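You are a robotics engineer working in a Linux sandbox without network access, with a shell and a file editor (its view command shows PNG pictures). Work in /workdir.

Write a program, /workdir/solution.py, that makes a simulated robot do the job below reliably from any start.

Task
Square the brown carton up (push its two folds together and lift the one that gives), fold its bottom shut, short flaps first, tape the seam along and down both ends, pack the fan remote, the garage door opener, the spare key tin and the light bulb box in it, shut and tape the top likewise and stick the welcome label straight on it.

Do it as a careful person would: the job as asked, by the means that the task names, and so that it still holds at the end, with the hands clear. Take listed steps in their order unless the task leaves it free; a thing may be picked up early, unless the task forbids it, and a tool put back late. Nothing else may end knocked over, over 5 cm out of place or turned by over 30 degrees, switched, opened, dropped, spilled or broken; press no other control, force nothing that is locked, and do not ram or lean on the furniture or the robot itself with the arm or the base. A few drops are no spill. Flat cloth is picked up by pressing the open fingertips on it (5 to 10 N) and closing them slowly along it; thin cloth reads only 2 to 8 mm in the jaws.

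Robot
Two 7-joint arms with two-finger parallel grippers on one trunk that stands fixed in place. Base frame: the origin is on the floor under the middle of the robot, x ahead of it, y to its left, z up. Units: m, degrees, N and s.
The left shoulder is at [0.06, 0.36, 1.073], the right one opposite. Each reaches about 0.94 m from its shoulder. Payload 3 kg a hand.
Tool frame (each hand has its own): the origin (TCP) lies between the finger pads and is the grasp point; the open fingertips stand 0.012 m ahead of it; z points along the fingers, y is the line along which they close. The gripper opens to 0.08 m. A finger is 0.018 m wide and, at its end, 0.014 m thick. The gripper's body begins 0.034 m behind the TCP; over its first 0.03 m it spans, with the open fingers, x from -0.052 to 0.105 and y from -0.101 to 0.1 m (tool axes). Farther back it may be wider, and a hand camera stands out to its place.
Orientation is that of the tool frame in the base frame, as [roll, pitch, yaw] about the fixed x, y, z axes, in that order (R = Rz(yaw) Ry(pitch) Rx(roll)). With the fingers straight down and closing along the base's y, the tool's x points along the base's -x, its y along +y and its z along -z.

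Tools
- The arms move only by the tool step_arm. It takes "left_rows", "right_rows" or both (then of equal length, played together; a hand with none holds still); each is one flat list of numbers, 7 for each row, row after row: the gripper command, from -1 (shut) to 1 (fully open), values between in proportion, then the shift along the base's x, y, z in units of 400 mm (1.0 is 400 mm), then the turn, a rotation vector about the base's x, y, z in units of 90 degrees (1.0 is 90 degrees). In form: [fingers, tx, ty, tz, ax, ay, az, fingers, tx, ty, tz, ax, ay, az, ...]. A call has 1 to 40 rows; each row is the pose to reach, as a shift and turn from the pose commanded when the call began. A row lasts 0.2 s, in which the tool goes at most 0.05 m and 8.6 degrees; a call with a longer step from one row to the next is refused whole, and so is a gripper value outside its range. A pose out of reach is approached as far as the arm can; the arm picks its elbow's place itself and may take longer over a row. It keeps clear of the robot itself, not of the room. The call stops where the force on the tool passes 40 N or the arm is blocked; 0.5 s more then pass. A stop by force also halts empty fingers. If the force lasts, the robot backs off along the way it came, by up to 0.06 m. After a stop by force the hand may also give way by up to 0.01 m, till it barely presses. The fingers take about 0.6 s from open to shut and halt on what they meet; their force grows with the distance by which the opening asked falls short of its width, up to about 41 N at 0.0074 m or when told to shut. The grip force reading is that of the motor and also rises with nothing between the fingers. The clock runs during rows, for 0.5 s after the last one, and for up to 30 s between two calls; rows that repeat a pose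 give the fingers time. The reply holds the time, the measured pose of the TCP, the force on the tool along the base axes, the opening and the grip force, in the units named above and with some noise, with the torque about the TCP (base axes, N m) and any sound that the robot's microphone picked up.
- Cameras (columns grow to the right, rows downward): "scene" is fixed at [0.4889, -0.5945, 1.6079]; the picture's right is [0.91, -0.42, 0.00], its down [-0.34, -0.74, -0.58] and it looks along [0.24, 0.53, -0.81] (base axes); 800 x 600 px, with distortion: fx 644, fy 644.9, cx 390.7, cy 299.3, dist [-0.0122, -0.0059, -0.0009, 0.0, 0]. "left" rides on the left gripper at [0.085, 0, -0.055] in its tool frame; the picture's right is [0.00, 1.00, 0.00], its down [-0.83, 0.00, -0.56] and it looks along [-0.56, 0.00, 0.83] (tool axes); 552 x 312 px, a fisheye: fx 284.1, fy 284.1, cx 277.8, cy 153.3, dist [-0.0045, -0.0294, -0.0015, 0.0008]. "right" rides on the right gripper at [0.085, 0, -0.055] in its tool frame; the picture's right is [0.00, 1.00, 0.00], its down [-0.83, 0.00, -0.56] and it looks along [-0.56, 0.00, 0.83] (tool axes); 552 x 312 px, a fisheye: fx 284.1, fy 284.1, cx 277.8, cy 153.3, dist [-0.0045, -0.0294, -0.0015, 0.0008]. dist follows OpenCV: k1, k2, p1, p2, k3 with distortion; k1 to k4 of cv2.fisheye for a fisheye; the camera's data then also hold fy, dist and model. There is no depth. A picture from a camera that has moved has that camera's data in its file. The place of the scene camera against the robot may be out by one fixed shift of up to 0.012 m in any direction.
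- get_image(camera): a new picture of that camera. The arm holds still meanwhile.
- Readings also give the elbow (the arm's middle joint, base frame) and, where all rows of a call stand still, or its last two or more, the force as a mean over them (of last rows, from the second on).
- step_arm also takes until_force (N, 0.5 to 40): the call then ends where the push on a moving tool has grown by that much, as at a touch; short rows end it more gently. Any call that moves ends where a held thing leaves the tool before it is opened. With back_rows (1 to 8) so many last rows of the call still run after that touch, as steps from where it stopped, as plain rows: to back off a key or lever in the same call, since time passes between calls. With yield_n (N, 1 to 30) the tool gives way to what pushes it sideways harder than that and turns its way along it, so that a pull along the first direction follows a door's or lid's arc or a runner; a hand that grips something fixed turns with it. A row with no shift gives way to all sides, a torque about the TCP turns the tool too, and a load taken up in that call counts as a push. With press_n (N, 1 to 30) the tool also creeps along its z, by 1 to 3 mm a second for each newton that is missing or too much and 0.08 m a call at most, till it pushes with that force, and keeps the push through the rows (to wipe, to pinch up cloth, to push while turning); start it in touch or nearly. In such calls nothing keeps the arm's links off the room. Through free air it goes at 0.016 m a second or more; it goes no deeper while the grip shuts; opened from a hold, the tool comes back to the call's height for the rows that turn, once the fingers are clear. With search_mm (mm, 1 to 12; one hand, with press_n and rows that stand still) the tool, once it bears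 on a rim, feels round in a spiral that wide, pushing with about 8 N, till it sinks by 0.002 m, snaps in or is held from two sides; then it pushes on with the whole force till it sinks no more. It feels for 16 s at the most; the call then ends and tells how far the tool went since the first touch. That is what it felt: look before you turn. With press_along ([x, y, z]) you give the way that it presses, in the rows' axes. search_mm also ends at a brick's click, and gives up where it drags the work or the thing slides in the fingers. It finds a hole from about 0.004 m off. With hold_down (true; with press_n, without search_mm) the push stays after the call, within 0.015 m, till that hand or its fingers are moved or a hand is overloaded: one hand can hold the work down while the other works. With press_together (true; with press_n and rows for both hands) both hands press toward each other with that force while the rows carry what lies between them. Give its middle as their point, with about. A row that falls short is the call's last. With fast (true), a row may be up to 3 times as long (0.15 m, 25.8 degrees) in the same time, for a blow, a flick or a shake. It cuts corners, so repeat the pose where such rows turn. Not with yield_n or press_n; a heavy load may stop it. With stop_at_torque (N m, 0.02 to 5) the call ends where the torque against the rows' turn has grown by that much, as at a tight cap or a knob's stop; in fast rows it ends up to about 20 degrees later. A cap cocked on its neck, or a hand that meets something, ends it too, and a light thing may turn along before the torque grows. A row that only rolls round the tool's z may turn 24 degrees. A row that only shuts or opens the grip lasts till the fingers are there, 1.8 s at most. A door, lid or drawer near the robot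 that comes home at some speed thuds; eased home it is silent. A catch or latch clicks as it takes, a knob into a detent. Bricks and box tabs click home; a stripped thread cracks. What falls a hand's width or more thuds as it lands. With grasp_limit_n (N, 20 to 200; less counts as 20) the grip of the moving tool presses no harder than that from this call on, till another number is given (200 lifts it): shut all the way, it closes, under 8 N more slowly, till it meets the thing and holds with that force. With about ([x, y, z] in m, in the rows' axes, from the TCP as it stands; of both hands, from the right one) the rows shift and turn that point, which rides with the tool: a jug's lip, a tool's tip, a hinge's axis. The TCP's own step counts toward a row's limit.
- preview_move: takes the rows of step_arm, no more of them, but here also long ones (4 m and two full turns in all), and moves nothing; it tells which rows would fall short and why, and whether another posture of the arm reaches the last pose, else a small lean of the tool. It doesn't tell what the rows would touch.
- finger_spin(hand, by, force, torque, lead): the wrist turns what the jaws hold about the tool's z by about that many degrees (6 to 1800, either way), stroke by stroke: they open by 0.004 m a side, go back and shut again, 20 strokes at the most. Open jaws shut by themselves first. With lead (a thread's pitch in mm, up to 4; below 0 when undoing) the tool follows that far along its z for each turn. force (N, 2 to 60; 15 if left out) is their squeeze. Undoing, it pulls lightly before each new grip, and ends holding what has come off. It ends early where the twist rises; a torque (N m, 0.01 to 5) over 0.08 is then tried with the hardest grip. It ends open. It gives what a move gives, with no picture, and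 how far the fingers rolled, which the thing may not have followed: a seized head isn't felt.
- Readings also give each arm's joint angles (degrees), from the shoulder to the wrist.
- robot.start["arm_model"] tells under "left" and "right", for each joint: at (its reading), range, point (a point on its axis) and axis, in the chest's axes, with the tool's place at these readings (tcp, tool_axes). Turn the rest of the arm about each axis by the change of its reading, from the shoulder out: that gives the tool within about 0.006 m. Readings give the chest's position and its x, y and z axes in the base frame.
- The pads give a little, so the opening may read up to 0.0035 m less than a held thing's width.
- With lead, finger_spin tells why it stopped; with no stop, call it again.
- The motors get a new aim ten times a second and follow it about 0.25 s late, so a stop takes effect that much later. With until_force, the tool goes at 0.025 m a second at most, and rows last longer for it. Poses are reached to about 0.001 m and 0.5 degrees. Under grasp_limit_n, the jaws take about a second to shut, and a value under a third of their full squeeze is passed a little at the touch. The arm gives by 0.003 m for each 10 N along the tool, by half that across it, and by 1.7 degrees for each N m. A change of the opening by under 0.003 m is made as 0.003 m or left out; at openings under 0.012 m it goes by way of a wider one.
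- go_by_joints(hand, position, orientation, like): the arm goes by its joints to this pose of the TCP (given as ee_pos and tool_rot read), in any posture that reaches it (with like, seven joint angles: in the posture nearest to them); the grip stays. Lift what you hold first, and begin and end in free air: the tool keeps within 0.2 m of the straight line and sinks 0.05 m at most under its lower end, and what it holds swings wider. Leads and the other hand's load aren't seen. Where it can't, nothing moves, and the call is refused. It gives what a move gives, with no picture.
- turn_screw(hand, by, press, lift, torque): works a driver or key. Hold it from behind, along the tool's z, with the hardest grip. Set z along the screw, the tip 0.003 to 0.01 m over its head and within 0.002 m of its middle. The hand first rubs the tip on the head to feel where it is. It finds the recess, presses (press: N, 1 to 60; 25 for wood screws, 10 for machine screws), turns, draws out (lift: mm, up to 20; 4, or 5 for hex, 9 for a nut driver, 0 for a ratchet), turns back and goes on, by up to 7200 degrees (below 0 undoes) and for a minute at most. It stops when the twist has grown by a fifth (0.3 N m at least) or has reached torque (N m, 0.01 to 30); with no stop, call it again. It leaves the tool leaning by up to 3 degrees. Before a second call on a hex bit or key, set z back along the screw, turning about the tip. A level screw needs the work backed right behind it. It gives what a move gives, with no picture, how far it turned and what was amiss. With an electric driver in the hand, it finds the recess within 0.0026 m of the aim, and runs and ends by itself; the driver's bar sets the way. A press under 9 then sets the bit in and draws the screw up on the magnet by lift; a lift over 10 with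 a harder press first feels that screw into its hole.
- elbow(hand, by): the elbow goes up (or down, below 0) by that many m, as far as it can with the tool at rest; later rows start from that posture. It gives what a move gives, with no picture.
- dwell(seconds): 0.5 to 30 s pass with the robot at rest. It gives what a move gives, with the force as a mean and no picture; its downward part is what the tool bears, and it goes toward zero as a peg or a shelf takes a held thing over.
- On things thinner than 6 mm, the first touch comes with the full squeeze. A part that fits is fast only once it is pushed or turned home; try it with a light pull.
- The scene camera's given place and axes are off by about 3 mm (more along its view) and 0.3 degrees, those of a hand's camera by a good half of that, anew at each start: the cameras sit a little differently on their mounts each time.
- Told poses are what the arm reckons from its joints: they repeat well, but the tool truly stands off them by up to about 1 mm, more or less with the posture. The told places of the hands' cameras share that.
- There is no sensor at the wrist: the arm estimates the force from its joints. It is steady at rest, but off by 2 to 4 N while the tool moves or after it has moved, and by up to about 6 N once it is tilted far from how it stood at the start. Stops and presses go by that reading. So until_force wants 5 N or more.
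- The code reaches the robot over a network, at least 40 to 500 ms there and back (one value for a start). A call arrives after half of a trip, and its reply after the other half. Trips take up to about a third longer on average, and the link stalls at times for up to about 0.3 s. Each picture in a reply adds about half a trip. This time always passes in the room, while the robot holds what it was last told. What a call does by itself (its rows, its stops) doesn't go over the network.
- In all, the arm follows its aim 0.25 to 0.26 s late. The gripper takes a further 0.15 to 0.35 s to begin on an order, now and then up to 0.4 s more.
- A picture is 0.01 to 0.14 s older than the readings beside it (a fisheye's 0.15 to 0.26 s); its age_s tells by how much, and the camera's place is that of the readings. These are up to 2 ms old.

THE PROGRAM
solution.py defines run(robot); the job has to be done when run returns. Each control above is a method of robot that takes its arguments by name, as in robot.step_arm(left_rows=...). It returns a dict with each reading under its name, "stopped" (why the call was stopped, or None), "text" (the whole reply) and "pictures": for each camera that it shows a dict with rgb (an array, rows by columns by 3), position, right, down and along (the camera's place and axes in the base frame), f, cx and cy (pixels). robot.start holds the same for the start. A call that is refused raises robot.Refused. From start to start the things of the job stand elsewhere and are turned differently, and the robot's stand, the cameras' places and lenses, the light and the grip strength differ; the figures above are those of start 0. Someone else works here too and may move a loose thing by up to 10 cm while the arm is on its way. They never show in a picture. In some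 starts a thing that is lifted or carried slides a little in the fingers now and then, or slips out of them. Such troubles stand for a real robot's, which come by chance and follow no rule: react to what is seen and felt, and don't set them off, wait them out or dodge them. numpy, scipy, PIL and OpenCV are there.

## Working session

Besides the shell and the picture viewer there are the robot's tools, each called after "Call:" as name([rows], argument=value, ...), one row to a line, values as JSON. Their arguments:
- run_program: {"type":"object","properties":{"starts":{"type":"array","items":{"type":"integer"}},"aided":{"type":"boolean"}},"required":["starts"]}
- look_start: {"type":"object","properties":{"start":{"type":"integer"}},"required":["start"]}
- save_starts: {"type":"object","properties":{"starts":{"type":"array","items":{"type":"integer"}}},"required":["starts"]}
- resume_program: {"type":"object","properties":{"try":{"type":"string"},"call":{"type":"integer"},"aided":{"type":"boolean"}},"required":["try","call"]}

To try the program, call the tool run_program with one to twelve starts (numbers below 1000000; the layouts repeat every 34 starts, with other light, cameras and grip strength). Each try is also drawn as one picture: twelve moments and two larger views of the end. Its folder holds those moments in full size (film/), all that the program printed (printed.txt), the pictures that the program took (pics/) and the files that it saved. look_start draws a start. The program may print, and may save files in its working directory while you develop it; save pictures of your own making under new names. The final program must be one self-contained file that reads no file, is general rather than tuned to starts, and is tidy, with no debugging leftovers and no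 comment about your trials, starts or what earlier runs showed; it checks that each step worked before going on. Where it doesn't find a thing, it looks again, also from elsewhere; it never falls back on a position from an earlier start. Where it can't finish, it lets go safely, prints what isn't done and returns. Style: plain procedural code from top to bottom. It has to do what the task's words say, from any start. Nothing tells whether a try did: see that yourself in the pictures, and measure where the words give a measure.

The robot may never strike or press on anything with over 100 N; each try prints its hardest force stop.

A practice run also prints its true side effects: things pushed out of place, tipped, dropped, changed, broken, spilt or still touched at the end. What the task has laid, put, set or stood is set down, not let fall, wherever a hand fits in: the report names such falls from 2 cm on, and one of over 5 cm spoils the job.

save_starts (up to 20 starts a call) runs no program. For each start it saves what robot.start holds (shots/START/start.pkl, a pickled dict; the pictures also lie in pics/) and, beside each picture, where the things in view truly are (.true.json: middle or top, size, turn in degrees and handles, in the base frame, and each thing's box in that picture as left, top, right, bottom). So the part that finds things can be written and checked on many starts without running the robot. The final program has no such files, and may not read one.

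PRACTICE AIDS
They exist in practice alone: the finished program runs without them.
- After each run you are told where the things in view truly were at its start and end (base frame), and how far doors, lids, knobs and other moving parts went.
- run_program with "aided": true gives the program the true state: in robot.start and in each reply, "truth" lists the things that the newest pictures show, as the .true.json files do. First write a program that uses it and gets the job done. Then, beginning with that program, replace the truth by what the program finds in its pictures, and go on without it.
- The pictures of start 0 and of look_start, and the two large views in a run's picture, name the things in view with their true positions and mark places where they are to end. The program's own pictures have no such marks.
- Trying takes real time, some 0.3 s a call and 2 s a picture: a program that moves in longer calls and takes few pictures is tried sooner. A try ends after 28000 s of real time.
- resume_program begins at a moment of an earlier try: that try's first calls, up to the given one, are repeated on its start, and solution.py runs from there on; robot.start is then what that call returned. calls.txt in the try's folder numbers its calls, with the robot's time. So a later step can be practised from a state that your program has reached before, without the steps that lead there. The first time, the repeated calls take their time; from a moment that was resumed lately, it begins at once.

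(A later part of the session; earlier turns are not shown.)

```bash
cd /workdir/w; sed -n 1,400p p3_carton.py
```

```text
# ---------------------------------------------------------------- hands

SHOULDER = {"left": vec(0.06, 0.36, 1.073), "right": vec(0.06, -0.36, 1.073)}
SIDE = {"left": 1, "right": -1}
UPRIGHT_POSTURE = (25, 5, 5, 120, 0, 60)
POINTING_POSTURE = (60, 35, 10, 110, -112, 85, -45)
TAPING_POSTURE = (-41, 43, 20, 73, 48, 107, 57)      # keeps the right elbow off the left wrist
GENTLE_GRIP, FULL_GRIP = 20, 200


def wrist_for(hand, p, camera):
    """The last joint's angle with the fingers down at p and the camera toward the given direction."""
    return wrap(SIDE[hand] * (yaw_of(camera) - 180 - yaw_of(p - SHOULDER[hand])) + 45) - 45


def upright(hand, p, R):
    """The usual posture for a roughly downward hand."""
    return *UPRIGHT_POSTURE, wrist_for(hand, p, R[:, 0])


def stretch(hand, p, R):
    """How far a pose takes the wrist from the shoulder."""
    return np.linalg.norm(p - R[:, 2] * 0.23 - SHOULDER[hand])


def can_reach(hand, p, R):
    return -190 < wrist_for(hand, p, R[:, 0]) < 100 and 0.36 < stretch(hand, p, R) < 0.775


def way_to(hand, p, R, height):
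    """Waypoints for a roughly downward hand to a pose, over the given height, the wrist turning its free way."""
    p0, R0 = S.aim[hand]
    high = max(height, min(p0[2], p[2]))
    a, b = at_height(p0, max(high, p0[2])), at_height(p, max(high, p[2]))
    twist = SIDE[hand] * (wrist_for(hand, b, R[:, 0]) - wrist_for(hand, a, R0[:, 0]))
    twist += yaw_of(b - SHOULDER[hand]) - yaw_of(a - SHOULDER[hand])
    middle = [((a + b) / 2, rot(UP, twist / 2) @ R0)] if abs(twist) > 120 and R0[2, 2] < -0.7 else []
    return [(a, R0), *middle, (b, R), (p, R)]


def reach(hand, p, R, height=1.05, opening=None):
    """Bring a roughly downward hand to a pose through free air."""
    way = way_to(hand, p, R, height)
    way[1] += (opening,)
    if not go(hand, *way, may_stop=True):
        shift(hand, UP * max(0.0, height - pose(hand)[0][2]))
        swing(hand, at_height(p, max(height, p[2])), R, upright(hand, p, R))
        go(hand, (p, R, opening))


def ease(hand, *waypoints):
    """Go where nothing should be in the way, slowly enough to stop if something is."""
    go(hand, *waypoints, until_force=14)


def grip(hand, name, breadth, newtons=FULL_GRIP):
    """Shut the fingers on a thing of this breadth and lift it a little."""
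    jaws(hand, 0, grasp_limit_n=newtons, hold=5); rb('grip', hand)
    need(abs(width(hand) - breadth) < 0.005, f"the {name} isn't in the fingers")
    S.taken[hand] = name, *S.aim[hand]
    shift(hand, UP * 0.025, step=0.01)


def set_down(hand, p, opening):
    """Lower what the hand holds to where the hand has the place p, or till it stands, and let go of it."""
    for newtons in (9, 14, 20):
        go(hand, (p,), until_force=newtons, may_stop=True)
        if pose(hand)[0][2] < p[2] + 0.015:
            break
    need(pose(hand)[0][2] < p[2] + 0.015, f"the {S.taken[hand][0]} can't be set down")
    del S.taken[hand]
    jaws(hand, opening); rb('set', hand)


def press(hand, newtons, along, *waypoints, hold=8, **options):
    return go(hand, *(waypoints or [(None,)]), press_n=newtons, press_along=along.tolist(), hold=hold, **options)


def watch_pose(hand, centre):
    """Where a hand waits, with its camera on the carton."""
    eye = at_height(centre, 1.22) + vec(-0.19, 0.31 * SIDE[hand], 0)
    return viewpoint(eye, at_height(centre, 0.93), -UP)


def stand_back(centre, hands=HANDS):
    """Raise the hands to where they watch the carton, each in its upright posture."""
    ways = {}
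    for hand in hands:
        p, R = watch_pose(hand, centre)
        ways[hand] = [*way_to(hand, p, R, 1.08)[:-1], (p, R, 0.08)]
    move(**ways, may_stop=True)
    for hand in hands:
        p, R = watch_pose(hand, centre)
        like = upright(hand, p, R)
        drift = np.abs(vec(*S.reading[hand + "_joint angles"]) - like)
        if drift.max() > 75 or drift[2] > 25 or np.linalg.norm(pose(hand)[0] - p) > 0.02:
            swing(hand, p, R, like)


def make_way_for(hand):
    """Draw the other hand back."""
    other = HANDS[hand == "left"]
    p = vec(0.42, 0.3 if other == "left" else -0.56, 1.12)
    if SIDE[other] * (p - S.aim[other][0])[1] > 0.1:
        reach(other, p, DOWN, opening=0.08)


def let_go():
    """Raise the hands, and put what one of them still holds back where it was taken."""
    held, S.taken = S.taken, {}
    for hand in reversed(HANDS):
        if hand not in held:
            jaws(hand, min(0.08, width(hand) + 0.02), may_stop=True)
        go(hand, (at_height(S.aim[hand][0], max(1.14, S.aim[hand][0][2])),), step=0.02, may_stop=True)
    for hand, (_, p, R) in held.items():
        swing(hand, at_height(p, 1.05), R, upright(hand, p, R))
        go(hand, (p + UP * 0.06, R), may_stop=True)
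        go(hand, (p, R), until_force=9, may_stop=True)
        jaws(hand, min(0.08, width(hand) + 0.02), may_stop=True)
        shift(hand, UP * 0.2, may_stop=True)


def tried(step, *arguments):
    """Do a step and tell whether it went through; if it didn't, let go."""
    try:
        step(*arguments)
        return True
    except Failed as trouble:
        print(f"Letting go, as {trouble}."); where(trouble)
        let_go()
        return False


def attempt(step, *arguments):
    """Do a step, and begin it afresh once or twice if it fails."""
    if not (tried(step, *arguments) or tried(step, *arguments)):
        step(*arguments)


# ---------------------------------------------------------------- looking

LOOKOUTS = [("left", vec(0.65, 0.08, TABLE)), ("right", vec(0.66, -0.42, TABLE)), ("left", vec(0.76, 0.17, TABLE)),
            ("left", vec(0.72, -0.12, TABLE)), ("right", vec(0.6, -0.2, TABLE)), ("right", vec(0.66, -0.72, TABLE))]
# The hand, and its camera's height over the things, bearing from them and level distance.
CALIBRATION_VIEWS = [("left", 0.42, 160, 0.17), ("left", 0.28, 90, 0.17), ("left", 0.36, 270, 0.22),
                     ("right", 0.28, 270, 0.17), ("right", 0.42, 200, 0.26), ("right", 0.32, 190, 0.1)]


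def look(hand):
    return develop(remounted(picture(hand), S.mounts[hand]))


def look_from(hand, eye, target, up, height=1.0):
    """A picture of a place from eye, or from as near to there as the hand reaches."""
    while stretch(hand, *viewpoint(eye, target, up)) > 0.77:
        eye = eye + unit(SHOULDER[hand] - eye) * 0.02
    reach(hand, *viewpoint(eye, target, up), height=height, opening=0.08)
    return look(hand)


def look_down(hand, target, height, aside=0):
    """A picture of a place from that high above it, from the side of the hand's shoulder or so many degrees aside."""
    back = at_height(SHOULDER[hand] - target, 0)
    distance = max((0.7 if aside else 0.4) * height, np.linalg.norm(back) - 0.58)
    back = rot(UP, aside) @ unit(back)
    make_way_for(hand)
    return look_from(hand, target + back * distance + UP * height, target, back)


def search(*names):
    """Look over the table from one place after another till the things are found."""
    missing = set(names)
    for (aside, height), (hand, target) in itertools.product(((0, 0.44), (45, 0.36), (-45, 0.36)), LOOKOUTS):
        view = look_down(hand, target, height, aside)
        for name in sorted(missing):
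            place = locate(view, name, target, 0.26)
            if place:
                S.places[name] = place
                missing.remove(name)
        if not missing:
            return
    raise Failed(f"the {' and the '.join(sorted(missing))} can't be found")


def calibrate():
    """Find how each hand's camera really sits, from how the small things appear from several sides."""
    names = [LABEL, *SIZES]
    marks = np.array([at_height(S.places[name][0], LOOKS[name].height) for name in names])
    target, sightings = vec(min(marks[:, 0].mean(), 0.68), marks[:, 1].mean(), 0.76), []
    for hand, height, yaw, back in CALIBRATION_VIEWS:
        make_way_for(hand)
        view = look_from(hand, target + heading(yaw) * back + UP * height, target, heading(yaw))
        for k, name in enumerate(names):
            place = locate(view, name, marks[k], 0.02)
            if place:
                sightings.append((HANDS.index(hand), view, k, project(view, at_height(place[0], marks[k, 2]))))

    def misses(unknowns):
        mounts, points = unknowns[:12].reshape(2, 6), marks + unknowns[12:].reshape(-1, 2) @ (X, Y) / 1000
        pixels = [project(remounted(view, mounts[h]), points[k]) - seen for h, view, k, seen in sightings]
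        return np.concatenate([*pixels, *mounts / np.repeat((5, 0.45), 3), unknowns[12:] / 50])

    unknowns = least_squares(misses, np.zeros(12 + 2 * len(names)), loss="soft_l1", f_scale=0.7).x
    unknowns = least_squares(misses, unknowns, loss="cauchy").x
    S.mounts = dict(zip(HANDS, unknowns[:12].reshape(2, 6)))
    dbg('MOUNTS', *unknowns[:12].reshape(2, 6).round(2), len(sightings), np.percentile(abs(misses(unknowns)[:2 * len(sightings)]), [50, 90, 100]).round(2))
    for name, by in zip(names, unknowns[12:].reshape(-1, 2)):
        S.places[name] = S.places[name][0] + vec(*by, 0) / 1000, S.places[name][1]; dbg('    ', name, err(name, *S.places[name]))


def see(name, height=0.27):
    """Look at a thing from close by, following it if it isn't where it was, and give its middle and direction."""
    asides = itertools.cycle((0, 45, -45))
    aside = next(asides)
    for _ in range(7):
        last = S.places[name][0]
        hand = "right" if name in (FLAT, GUN) or last[1] < -0.17 else "left"
        place = locate(look_down(hand, at_height(last, LOOKS[name].height), height, aside), name, last, 0.14)
        if place:
            S.places[name] = place
            if np.linalg.norm(place[0] - last) < 0.05:
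                return place
        else:
            aside = next(asides)
            if aside == 0:
                search(name)
    raise Failed(f"the {name} can't be made out")


def see_carton(*shapes):
    """Find the opened carton with both hands' cameras, and tell which of the shapes it has."""
    for aside in (0 * X, X * 0.05, Y * 0.08, -Y * 0.08):
        stand_back(S.box[0] + aside)
        S.views = [look(hand) for hand in HANDS]
        found = locate_carton(S.views, shapes, *S.box)
        if found:
            number, *S.box, S.skew = found; boxerr()
            return number
    raise Failed("the carton isn't to be seen as it should be")


def see_face(rim):
    """Find the standing carton, and tell at which stage of being shut its upper face is."""
    return list(STAGES)[see_carton(*(box_shape(rim, stage) for stage in STAGES))]


def box_is_at(spot, yaw):
    return np.linalg.norm(S.box[0] - spot) < 0.015 and abs(wrap(yaw - yaw_of(S.box[1]))) < 5


# ---------------------------------------------------------------- room to move

def hand_points(opening):
    """Points on the fingers, the gripper's body and its camera, in the tool frame."""
    finger = np.vstack([block((-0.009, 0, -0.008), (0.009, 0.014, TIP)), block((-0.01, 0, -0.034), (0.01, 0.027, -0.012))])
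    finger += Y * opening / 2
    return np.vstack([finger, finger * (1, -1, 1), block((-0.032, -0.101, -0.09), (0.032, 0.101, -0.034), 0.014),
                      block((-0.052, -0.045, -0.09), (0.11, 0.045, -0.034), 0.014)])


def obstacles(besides):
    """What stands on the table, each as its middle, direction and size: feeder, label, leaflet, carton, items."""
    label, away = S.places[LABEL]
    things = [(label + away * 0.025, away, vec(0.118, 0.12, 0.075)), (label, away, vec(0.114, 0.076, 0.076)),
              (vec(S.far_side + 0.2, -0.25, 0), X, vec(0.2, 0.6, 0.4)), (*S.box, vec(0.235, 0.175, 0.19))]
    return things + [(*S.places[name], SIZES[name]) for name in SIZES if name in S.places and name != besides]


def clearance(points, things):
    least = 1.0
    for centre, along, size in things:
        d = points - at_height(centre, TABLE)
        outside = np.column_stack([abs(d @ along) - size[0] / 2, abs(d @ left_of(along)) - size[1] / 2, d[:, 2] - size[2]])
        least = min(least, (np.linalg.norm(np.maximum(outside, 0), axis=1) + np.minimum(outside.max(1), 0)).min())
    return least


def slide(p, R, centre, spot, turn, opening=0.08):
    """Press the right fingertips on a thing from a pose just above it, slide its centre to a spot and turn it."""
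    reach("right", p, R, height=1.07, opening=opening)
    press("right", 10, -UP, hold=22)
    offset = S.aim["right"][0] - centre
    press("right", 10, -UP, *((spot + rot(UP, t) @ offset, rot(UP, 1.25 * t) @ R) for t in np.linspace(0, turn, 4)),
          hold=1, step=0.01, turn=4)
    shift("right", UP * 0.08, step=0.015)


# ---------------------------------------------------------------- tape gun

GUN_HEIGHT = 0.769
GUN_GRIPS = {RIGHT_WAY_UP: (-0.04, -0.0175), ON_ITS_BACK: (-0.065, 0.0175)}     # along and across it from its middle
ROLLER = vec(-0.1825, -0.0335, 0)   # in the tool frame
ROLLER_RADIUS = 0.012
GUN_SPOTS = [vec(x, y, 0) for y in (-0.8, -0.77) for x in (0.66, 0.7, 0.63)]
TURNING_PLACE = vec(0.66, -0.64, 0), heading(60)
GRIP_LEAN = rot(Y, -16)         # lets the handle's end bear on the hand, so that the heavy nose can't sag


def gun_grip(centre, nose):
    along, across = GUN_GRIPS[S.gun_rest]
    return at_height(centre, GUN_HEIGHT) + nose * along + left_of(nose) * across, frame(-UP, -nose) @ GRIP_LEAN


def gun_room(centre, nose):
    """The room around the hand that grips the gun where it lies; less than none if it can't get there."""
    p, R = gun_grip(centre, nose)
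    if can_reach("right", p, R):
        return clearance(p + hand_points(0.06) @ R.T, obstacles(GUN))
    return -0.05 - 0.1 * np.linalg.norm(centre - TURNING_PLACE[0]) + 0.01 * nose[0]


def take_gun():
    """Grip the tape gun by its handle from above and lift it."""
    p, R = gun_grip(*S.places[GUN])
    reach("right", p + UP * 0.06, R, height=1.07, opening=0.06)
    ease("right", (p,))
    grip("right", GUN, 0.022); gg('taken', ('right',))
    S.gun_home = S.gun_home or S.places[GUN]


def put_gun(centre, nose):
    p, R = gun_grip(centre, nose)
    height = 0.86 if S.aim["right"][0][1] < S.box[0][1] - (0.18 if S.aim["right"][1][0, 0] < -0.8 else 0.32) else 1.08
    go("right", *way_to("right", p + UP * 0.04, R, height), step=0.03); gg('put', ('right',))
    S.places[GUN] = centre, nose
    set_down("right", p, 0.06)
    shift("right", UP * 0.1)


def drag_gun():
    """Press on the gun's roll and drag it to where it can be gripped; if it stands on edge, pull it over sideways."""
    (centre, nose), things, flat = S.places[GUN], obstacles(GUN), S.gun_rest in GUN_GRIPS
    body = gun_model(S.gun_rest)[0][::61] @ rot(UP, yaw_of(nose)).T
    top, opening = at_height(centre + nose * 0.038, 0.797 if flat else 0.852), 0.05 * flat
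    hand, shares = hand_points(opening), (0.25, 0.5, 0.75, 1)

    def room_on_the_way(points, by, turn):
        return clearance(np.vstack([centre + by * k + points @ rot(UP, turn * k).T for k in shares]), things)

    if flat:
        drags = [(heading(yaw) * distance, turn) for distance in (0.04, 0.08, 0.14) for yaw in range(0, 360, 30) for turn in (0, -50, 50)]
        drags.sort(key=lambda drag: 0.03 * np.linalg.norm(drag[0]) + 1e-4 * abs(drag[1])
                   - min(0.03, gun_room(centre + drag[0], rot(UP, drag[1]) @ nose)))
    else:
        drags = [(left_of(nose) * sin(S.gun_rest[0]) * way, 0) for way in (0.11, -0.11)]
        drags += [(unit(TURNING_PLACE[0] - centre) * 0.11, 0)]
    tight = min(0.008, clearance(centre + body, things) - 0.002)
    for by, turn in drags:
        if (centre + by)[0] > min(centre[0], 0.6) and (centre + by)[1] > min(centre[1], -0.8) and room_on_the_way(body, by, turn) > tight:
            for tilt, yaw in itertools.product((0, 25, 45), sorted(range(0, 360, 30), key=lambda yaw: heading(yaw) @ nose)):
                R = frame(lean(heading(yaw), tilt), heading(yaw))
                p = top - R[:, 2] * TIP
                if (all(can_reach("right", p + by * k, rot(UP, 1.25 * turn * k) @ R) for k in (0, *shares))
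                        and min(clearance(p + hand @ R.T, things), room_on_the_way(p - centre + hand @ R.T, by, turn)) > 0.005):
                    S.places[GUN] = centre + by, nose; dbg('DRAG', by, turn, tilt, yaw)
                    return slide(p + UP * 0.015, R, centre, centre + by, turn, opening)
    raise Failed("the tape gun can't be got at")


def turn_gun_over():
    """Lift the gun by the end of its handle, spin it half round and draw it down on the table, pivoting in the fingers."""
    centre, nose = S.places[GUN]
    end = at_height(centre - nose * 0.132 + left_of(nose) * 0.0175, 0.763)

    def at(ahead, up, tilt, spin):
        return end + nose * ahead + UP * up, frame(lean(nose, tilt), nose) @ rot(UP, -spin)

    reach("right", *at(0, 0.06, 20, 0), height=0.9, opening=0.06)
    ease("right", at(0, 0, 20, 0))
    grip("right", GUN, 0.022, GENTLE_GRIP); qq('right')
    go("right", at(0.08, 0.19, 20, 0), *(at(0.24, 0.32, 20, spin) for spin in (0, 90, 180)), at(0.24, 0.28, 50, 180), step=0.015); qq('right'); gg('spun', ('scene',))
    go("right", at(0.22, 0.262, 55, 180), at(0.14, 0.25, 55, 180), at(0.07, 0.22, 55, 180), at(0.02, 0.15, 40, 180),
       at(0, 0.02, 0, 180), step=0.008, turn=3); rb('down', 'right'); gg('down', ('scene',))
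    set_down("right", end + UP * 0.006, 0.06)
    shift("right", UP * 0.1)


def bring_gun(*place):
    """See to it that the tape gun lies right way up at a place, given as its middle and direction."""
    for _ in range(12):
        here, along = see(GUN, 0.3)
        centre, nose = TURNING_PLACE if S.gun_rest == ON_ITS_BACK else place
        if S.gun_rest in GUN_GRIPS and np.linalg.norm(here - centre) < 0.02 and along @ nose > cos(10):
            if S.gun_rest == RIGHT_WAY_UP:
                return
            tried(turn_gun_over)
        elif S.gun_rest not in GUN_GRIPS or gun_room(here, along) < 0.005:
            tried(drag_gun)
        elif tried(take_gun):
            tried(put_gun, centre, nose)
    raise Failed("the tape gun won't lie where it is put")


def parking_place():
    """A free place for the tape gun, out of the way to the right."""
    view = look_down("right", at_height(GUN_SPOTS[0], TABLE), 0.4)
    footprint = grid(np.arange(-0.17, 0.17, 0.005), np.arange(-0.08, 0.08, 0.005), [TABLE + 0.01])
    return max(GUN_SPOTS, key=lambda spot: min(0.96, share([view], "grey red tape card", spot + footprint))), X
```

```bash
cd /workdir/w; sed -n 401,800p p3_carton.py
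```

```text
# ---------------------------------------------------------------- squaring

FLAT_SPOT = vec(0.60, -0.38, 0)
FOLD_SPOT = vec(0.60, -0.32, 0)
TAPE_SPOT = vec(0.612, -0.24, 0)
PACK_SPOT = vec(0.60, -0.40, 0)
SEAM_YAW = 9                    # for taping and packing: keeps the right arm within its reach at both ends


def fetch_flat():
    """See to it that the flat carton lies at its spot, its folds to the left and right."""
    for _ in range(9):
        centre, along = see(FLAT, 0.42)
        turn = wrap(-90 - yaw_of(along))
        if np.linalg.norm(centre - FLAT_SPOT) < 0.02 and abs(turn) < 5:
            return
        if tried(slide, at_height(centre + along * 0.03, 0.775), frame(-UP, -left_of(along)), centre, FLAT_SPOT, turn):
            S.places[FLAT] = FLAT_SPOT, -Y
    raise Failed("the flat carton won't slide into place")


def square_up(start, level):
    """Push the folds together, lift the right one and take the walls well past square, as they spring back.

    The walls begin at the angle start. Lying flat, the fold gives most easily when it is pushed at the height
    of its crease; level is the offset from there.
    """
    centre, along = S.box
    fold, hinge = centre - along * 0.11, centre + along * 0.11

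    def corner(angle):
        return at_height(hinge, 0.7435) + 0.16 * (along * cos(angle) + UP * sin(angle))

    def finger_at(tip, side, tilt):
        """The right hand, wide open, with its outer (1) or inner (-1) fingertip at a point."""
        R = frame(lean(-along, tilt), -left_of(along))
        return tip - side * 0.039 * (along * cos(tilt) - UP * sin(tilt)) - R[:, 2] * TIP, R, 0.078

    def lifter(angle, gap=-0.01, up=0.0):
        return finger_at(corner(angle) + along * gap + UP * (up + np.interp(angle, [40, 80], [level - 0.0005, -0.003])),
                         1, np.interp(angle, [40, 80], [10, 6]))

    def presser(angle, tilt=-8, clear=0.0):
        return finger_at(corner(angle) - along * np.interp(angle, [100, 135], [0.086, 0.078]) + UP * (clear + 0.001), -1, tilt)

    def backstop(angle, gap=0.0, up=0.0):
        out = 0.011 + gap + max(0.0, 0.043 - 0.055 * cos(angle) / sin(angle))
        return at_height(fold - along * out, TABLE + TIP + 0.003 + up), frame(-UP, -along), 0.04

    def fold_gives():
        gap, idle = 0.004, force("left")
        for angle, newtons in ((2, 9), (4.5, 23)):
            while (idle - force("left")) @ along < newtons and gap > -0.036:
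                gap -= 0.004
                go("right", lifter(angle, gap + 0.004), lifter(angle, gap), step=0.003, touch=True)
            rb(f'push {gap:.3f}')
        lift = (lifter(a, np.interp(a, [6, 22], [gap, -0.01])) for a in range(6, 39, 2))
        return ((idle - force("left")) @ along > 15 and go("right", *lift, step=0.008, touch=True, may_stop=True)
                and (idle - force("left")) @ along < 15)

    for hand, (p, R, opening) in zip(HANDS, (backstop(start, 0.012, 0.06), lifter(start, 0.012, 0.06))):
        reach(hand, p, R, height=0.97, opening=opening)
    move([backstop(start, 0.012, 0.004)], [lifter(start, 0.012, 0.004)], step=0.012)
    move([backstop(start)], [lifter(start, 0.004)], step=0.004, hold=1)
    if start < 10 and not fold_gives():
        go("right", lifter(2, 0.0), lifter(2, 0.02), step=0.008, may_stop=True)
        move([backstop(2, 0.012), backstop(2, 0.012, 0.1)], [(None,), lifter(2, 0.012, 0.1)], may_stop=True)
        raise Failed("the carton's fold doesn't give")
    angles = range(100, max(start, 38), -4)[::-1]
    move([backstop(a) for a in angles], [lifter(a) for a in angles], step=0.008, touch=HANDS); rb(100)
    need(any(go("right", presser(100, 6), presser(100), step=0.002, turn=2, touch=True, may_stop=True) for _ in range(3)),
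         "the hand can't get on top of the carton")
    go("left", backstop(100, 0.015, 0.01), backstop(100, 0.035, 0.12), backstop(100, 0.18, 0.29))
    go("right", *(presser(a) for a in range(103, 134, 3)), step=0.008, touch=True); rb(133)
    wait(8)
    go("right", *(presser(a, clear=0.006 + (133 - a) * 0.0007) for a in range(128, 90, -6)), step=0.012)
    shift("right", UP * 0.08)


def wall_angle():
    """Find the carton that lies on its side, and tell how far its short walls have risen."""
    slants = (0, 30, 60, 87)
    number = see_carton(*map(tube_shape, slants))
    return round(90 - slants[number] - S.skew)


def open_carton():
    angle = 0
    for level in (0, 0.001, -0.001, 0.002, 0, 0):
        if angle < 10:
            fetch_flat()
            angle, S.box = 2, (S.places[FLAT][0] - S.places[FLAT][1] * 0.08, S.places[FLAT][1])
        tried(square_up, angle, level)
        angle = wall_angle(); dbg('ANGLE', angle)
        if angle > 78:
            return
    raise Failed("the carton won't open")


# ---------------------------------------------------------------- turning the carton over

def roll(middle, half, across, angle, to):
    """Clamp the carton between both hands at a middle, roll it a quarter turn away about that line and set it down."""
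    def hands(point, turn, out):
        poses = []
        for hand in HANDS:
            R = rot(across, turn) @ frame(-SIDE[hand] * across, UP) @ rot(Y, -15)
            poses.append((point + SIDE[hand] * across * (half + out + 0.0015) - R[:, 2] * TIP, R, 0.04))
        return poses

    def both(*stations, **options):
        move(*zip(*(hands(*station) for station in stations)), **options)

    both((middle + UP * 0.06, angle, 0.13), (middle, angle, 0.1)); qq()
    both((middle, angle, 0.012), step=0.02)
    both((middle, angle, -0.005), step=0.006, hold=1, touch=HANDS)
    both((at_height(middle, 0.955), angle, -0.005), (at_height(to, 0.955), angle + 90, -0.005),
         (to + UP * 0.008, angle + 90, -0.005), step=0.02, turn=6, touch=HANDS)
    both((to, angle + 90, -0.005), step=0.004, hold=1, touch=HANDS); rb('rolled'); qq()
    both((to, angle + 90, 0.012), (to + UP * 0.08, min(angle + 90, 20), 0.05), step=0.015)


def stand_tube_up():
    need(abs(wall_angle() - 90) < 20, "the carton's walls have sprung back")
    centre, along = S.box
    away = left_of(along)
    roll(at_height(centre - away * 0.015, 0.864), HALF_LENGTH, -along, -35, at_height(FOLD_SPOT + away * 0.04, 0.886))
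    S.box = FOLD_SPOT, along


def tip_on_end():
    see_carton(box_shape(BOTTOM_RIM, "shut"))
    centre, along = S.box
    roll(at_height(centre - along * 0.04, 0.894), HALF_WIDTH, left_of(along), -80, at_height(PACK_SPOT + along * 0.062, 0.894))
    S.box = PACK_SPOT, along


def tip_upright():
    see_carton(upended_shape)
    centre, along = S.box
    roll(at_height(centre + along * 0.007, 0.894), HALF_WIDTH, left_of(along), -90, at_height(PACK_SPOT + along * 0.04, 0.825))
    S.box = PACK_SPOT, along


# ---------------------------------------------------------------- flaps

def fold_short_flaps(rim):
    """With the seam across, push both short flaps in and bend each far down, so that it springs back to level."""
    centre, along = S.box
    toward_robot = -left_of(along)

    def finger(hand, fold, up=0.0, back=0.0):
        inward = along * SIDE[hand]
        dip = np.interp(fold, [0, 60, 115, 170], [55, 50, 45, 82])
        rise = inward * sin(dip) + UP * cos(dip)
        R = frame(inward * cos(dip) - UP * sin(dip), toward_robot * cos(27) - rise * sin(27))
        flap, outside = inward * sin(fold) + UP * cos(fold), UP * sin(fold) - inward * cos(fold)
        thickness = 0.002 + 0.009 * abs(R[:, 0] @ outside) + 0.014 * abs(R[:, 1] @ outside)
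        tip = (at_height(centre - inward * (0.112 + back), rim - 0.004 + up) - toward_robot * 0.01
               + flap * np.interp(fold, [0, 90, 115], [0.06, 0.04, 0.035]) + outside * thickness)
        return tip - R[:, 2] * TIP, R, 0.0

    def both(*stations, **options):
        return move(*([finger(hand, *station) for station in stations] for hand in HANDS), **options)

    both((0, 0.06, 0.12), (0, 0, 0.1))
    both((0, 0, 0.015), step=0.02)
    both(*((fold,) for fold in range(5, 116, 10)), step=0.01, touch=HANDS)
    for hand in HANDS:
        go(hand, *(finger(hand, fold) for fold in np.linspace(115, 162, 8)), step=0.005, turn=5, touch=True)
        wait(6); rb('short', hand)
        go(hand, *(finger(hand, fold) for fold in np.linspace(162, 115, 6)), step=0.01, touch=True)
    both((100,), (85,), (85, 0.13), step=0.02)


def pinch_card(hand):
    jaws(hand, 0, grasp_limit_n=FULL_GRIP); rb('pinch', hand)
    need(0.0008 < width(hand) < 0.008, "the flap isn't between the fingers")


def turn_box(rim, spot, yaw):
    """Pinch a standing long flap from above and slide the carton to a spot, its seam along yaw."""
    centre, along = S.box

    def pinch(share, up=0.0):
        seam = rot(UP, share * wrap(yaw - yaw_of(along))) @ along
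        return at_height(centre + (spot - centre) * share - left_of(seam) * 0.0815, rim + 0.066 + up), frame(-UP, -seam)

    reach("right", *pinch(0, 0.06), height=rim + 0.16, opening=0.05)
    ease("right", pinch(0))
    pinch_card("right")
    go("right", *map(pinch, np.linspace(0, 1, 15)[1:]), turn=6)
    jaws("right", 0.04)
    shift("right", UP * 0.09)
    S.box = spot, heading(wrap(yaw + 45, 180) - 45)


def slide_box(rim, spot, yaw):
    """Slide the carton, its long flaps down, to a spot, its seam along yaw."""
    centre, along = S.box
    slide(at_height(centre, rim + 0.06), frame(-UP, -along), centre, spot, wrap(yaw - yaw_of(along)))
    S.box = spot, heading(yaw)


def crease_long_flaps(rim, sides):
    """With the seam ahead, pinch each long flap from its near end and bend it over until it stays half shut."""
    centre, along = S.box
    across, ahead = left_of(along), frame(along, UP)

    def pinch(side, fold, out=0.0):
        bent = rot(along, side * fold)
        return at_height(centre + side * across * 0.0815 - along * (0.097 + out), rim) + bent @ UP * 0.07, bent @ ahead

    swing("left", at_height(centre - along * 0.15 + across * 0.3, 1.12), ahead, POINTING_POSTURE)
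    go("left", (at_height(centre - along * 0.15 + across * 0.22, rim + 0.08),))
    for side in sides:
        go("left", (*pinch(side, 0, 0.05), 0.04), pinch(side, 0), step=0.025)
        pinch_card("left")
        go("left", *(pinch(side, fold) for fold in np.linspace(0, 72, 11)[1:]), hold=1, touch=True)
        wait(6)
        go("left", *(pinch(side, fold) for fold in (64, 56, 48, 42)))
        jaws("left", 0.02)
        go("left", pinch(side, 42, 0.05))
    go("left", (at_height(centre - along * 0.15, rim + 0.16),), (at_height(centre - along * 0.15 + across * 0.3, 1.15), ahead))
    swing("left", *watch_pose("left", centre), (*UPRIGHT_POSTURE, 0))


# ---------------------------------------------------------------- taping

TAPE_END = 0.047                # how far down the walls the tape goes: the two strips must not meet


def hold_flaps_shut(top):
    """Press both long flaps down with a finger each, and twist them against each other till the carton is square."""
    centre, along = S.box
    twist = np.clip(7 * S.skew, -20, 20)

    def fingers(turn, z):
        ahead = rot(UP, turn) @ along
        R = frame(lean(ahead, 35), ahead)
        return at_height(centre - along * 0.055, z) - R[:, 2] * TIP, R

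    reach("left", *fingers(-twist / 2, top + 0.1), height=top + 0.15, opening=0.08)
    go("left", fingers(-twist / 2, top + 0.014), step=0.015, touch=True)
    jaws("left", 0.028, touch=True)
    go("left", fingers(-twist / 2, top + 0.002), step=0.005, touch=True)
    press("left", 20, -UP)
    z = S.aim["left"][0][2] - TIP * cos(35)
    press("left", 20, -UP, fingers(twist / 2, z), turn=2, hold_down=True); rb('shut', 'left')
    need(abs(pose("left")[0][2] - top - 0.014) < 0.006, "the long flaps don't lie shut")


def hold_box_down(hand, top, ahead):
    """Press on the shut carton beside its long edge, so that it can't slide."""
    centre, along = S.box
    outward = SIDE[hand] * left_of(along)
    R = frame(lean(-outward, 35), outward)
    p = at_height(centre + along * ahead + outward * 0.064, top + 0.012) - R[:, 2] * TIP
    go(hand, (p + outward * 0.12 + UP * 0.1, R, 0.04), (p + outward * 0.02 + UP * 0.03,), (p,))
    press(hand, 25, -UP, hold_down=True); rb('held', hand); qq()
    need(abs(pose(hand)[0][2] - top - 0.014) < 0.008, "the carton isn't under the hand")


def tape_seam(top):
    """Roll the tape up the far end, along the seam and down the near end, and cut it."""
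    centre, along = S.box
    across, roller = left_of(along), ROLLER.copy()

    def gun(place, tilt):
        R = frame(across, UP) @ rot(UP, -tilt)
        return place - R @ roller, R @ GRIP_LEAN

    def feel(face, outward):
        """Press the roller on a face and tell how far out it stands from where it was thought to be."""
        press("right", 8, -outward, hold=16, touch=True)
        p, R = pose("right")
        off = (p + R @ GRIP_LEAN.T @ roller - face) @ outward - ROLLER_RADIUS; rb('feel %.4f' % off)
        need(abs(off) < 0.012, "the tape gun's roller doesn't meet the carton")
        return off

    def round_edge(edge, radius, bearings, tilts):
        return [gun(edge + radius * (UP * cos(b) + along * sin(b)), t) for b, t in zip(bearings, tilts)]

    def run_along(*waypoints, step=0.005, **options):
        go("right", *waypoints, step=step, turn=4, touch=True, **options); rb('run', 'right')

    far = at_height(centre + along * HALF_LENGTH, top)
    start = far + along * (ROLLER_RADIUS + 0.008) - UP * TAPE_END
    poised = gun(at_height(start - across * 0.24 - along * 0.13, 0.88), 0)
    go("right", (at_height(S.aim["right"][0], 0.95),), (poised[0] - across * 0.06,), poised)
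    swing("right", *poised, TAPING_POSTURE); qq(); gg('poised', ('right',))
    go("right", gun(far - across * 0.16 - along * 0.08 + UP * 0.03, 0), gun(at_height(start, top + 0.025), 0)); qq()
    go("right", gun(start, 0), step=0.012); qq()
    far = far + along * feel(far, along)
    for out in (0.0, -0.005, -0.01):
        S.heard = ""
        run_along(*(gun(far + along * out - UP * down, 0) for down in (TAPE_END, TAPE_END - 0.014)), hold=1)
        if "rip" in S.heard:
            break
        run_along(gun(start + UP * 0.014, 0), gun(start, 0))
    need("rip" in S.heard, "the tape doesn't stick")
    run_along(gun(far + along * out - UP * 0.005, 0))
    run_along(gun(far + along * 0.005 + UP * 0.021, 0), gun(far - along * 0.02 + UP * 0.021, 0))
    roller[0] -= feel(far, UP)
    run_along(gun(far - along * 0.055 + UP * 0.0095, 0), step=0.008)
    need(width("right") < 0.0235, "the tape gun's roller is caught")
    shift("left", UP * 0.07)
    shift("left", across * 0.15)
    hold_box_down("left", top, -0.03)
    near = far - along * 2 * HALF_LENGTH
    run_along(gun(near + along * 0.008 + UP * 0.009, 20), step=0.008); qq()
    run_along(*round_edge(near - UP * 0.007, 0.017, range(-10, -91, -20), range(28, 73, 11)),
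              gun(near - along * 0.017 - UP * 0.014, 72), hold=1); qq()
    S.unbroken = "snap" not in S.heard
    near = near - along * feel(near, -along)
    end = near - along * 0.0075 - UP * (TAPE_END - 0.005)
    run_along(gun(at_height(end, top - 0.014), 72), gun(end, 72), step=0.004, hold=2); qq()
    S.heard = ""
    for tilt, deeper, up in ((56, 2, 0), (48, 4, 0), (43, 5, 0), (38, 5, 0), (38, 3, 12), (38, 0, 40)):
        if "snap" not in S.heard:
            run_along(gun(end + (along * deeper + UP * up) / 1000, tilt), hold=1)
    need("snap" in S.heard, "the tape isn't cut")
    shift("right", -along * 0.03, step=0.005)
    shift("left", UP * 0.06)
    go("right", gun(end - along * 0.035 - across * 0.15 + UP * 0.05, 30), poised, (poised[0] - across * 0.06, DOWN)); qq()


def tape(rim, gun_place):
    S.unbroken = False
    hold_flaps_shut(rim + 0.002)
    take_gun()
    tape_seam(rim + 0.002)
    put_gun(*gun_place)


def is_taped(rim):
    """Whether the tape lies along the seam and down both ends."""
    centre, along = S.box

    def covered(view, line):
        """How much of a line is browner than the card to its sides."""
        colour = read(view, view["colour"], line[:, None] + left_of(along) * vec(-0.045, -0.01, 0.01, 0.045)[:, None])
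        brown = np.log(colour[..., 0] / colour[..., 2])
        return (brown[:, 1:3].max(1) > brown[:, ::3].mean(1) + 0.1).mean()

    shares = [max(covered(view, at_height(centre, rim) + along * np.linspace(-0.1, 0.1, 21)[:, None]) for view in S.views)]
    for hand, end in zip(HANDS, (-along, along)):
        wall = at_height(centre + end * HALF_LENGTH, rim - 0.025)
        view = look_from(hand, wall + end * 0.07 + left_of(along) * SIDE[hand] * 0.15 + UP * 0.11, wall, -UP, 1.12); qq(hand)
        shares.append(covered(view, wall + UP * np.linspace(-0.015, 0.015, 11)[:, None]))
        shift(hand, UP * 0.1)
    dbg('TAPE', np.round(shares, 2))
    return min(shares) > 0.7


def shut_face(rim, gun_place):
    """Look at the face that is up and do what it calls for next, till it is shut and taped."""
    for _ in range(9):
        stage = see_face(rim); dbg('stage', stage)
        spot = (FOLD_SPOT, -90) if stage == "open" else (TAPE_SPOT, SEAM_YAW)
        if stage == "shut" and S.unbroken and is_taped(rim):
            return
        if not box_is_at(*spot):
            tried(slide_box if STAGES[stage][1] else turn_box, rim, *spot)
        elif stage == "open":
            tried(fold_short_flaps, rim)
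        elif stage in ("short flaps in", "half creased"):
            tried(crease_long_flaps, rim, (-1,) if stage == "half creased" else (1, -1))
        else:
            bring_gun(*S.parking)
            if not tried(tape, rim, gun_place):
                bring_gun(*gun_place)
    raise Failed("the carton's flaps can't be shut and taped")
```

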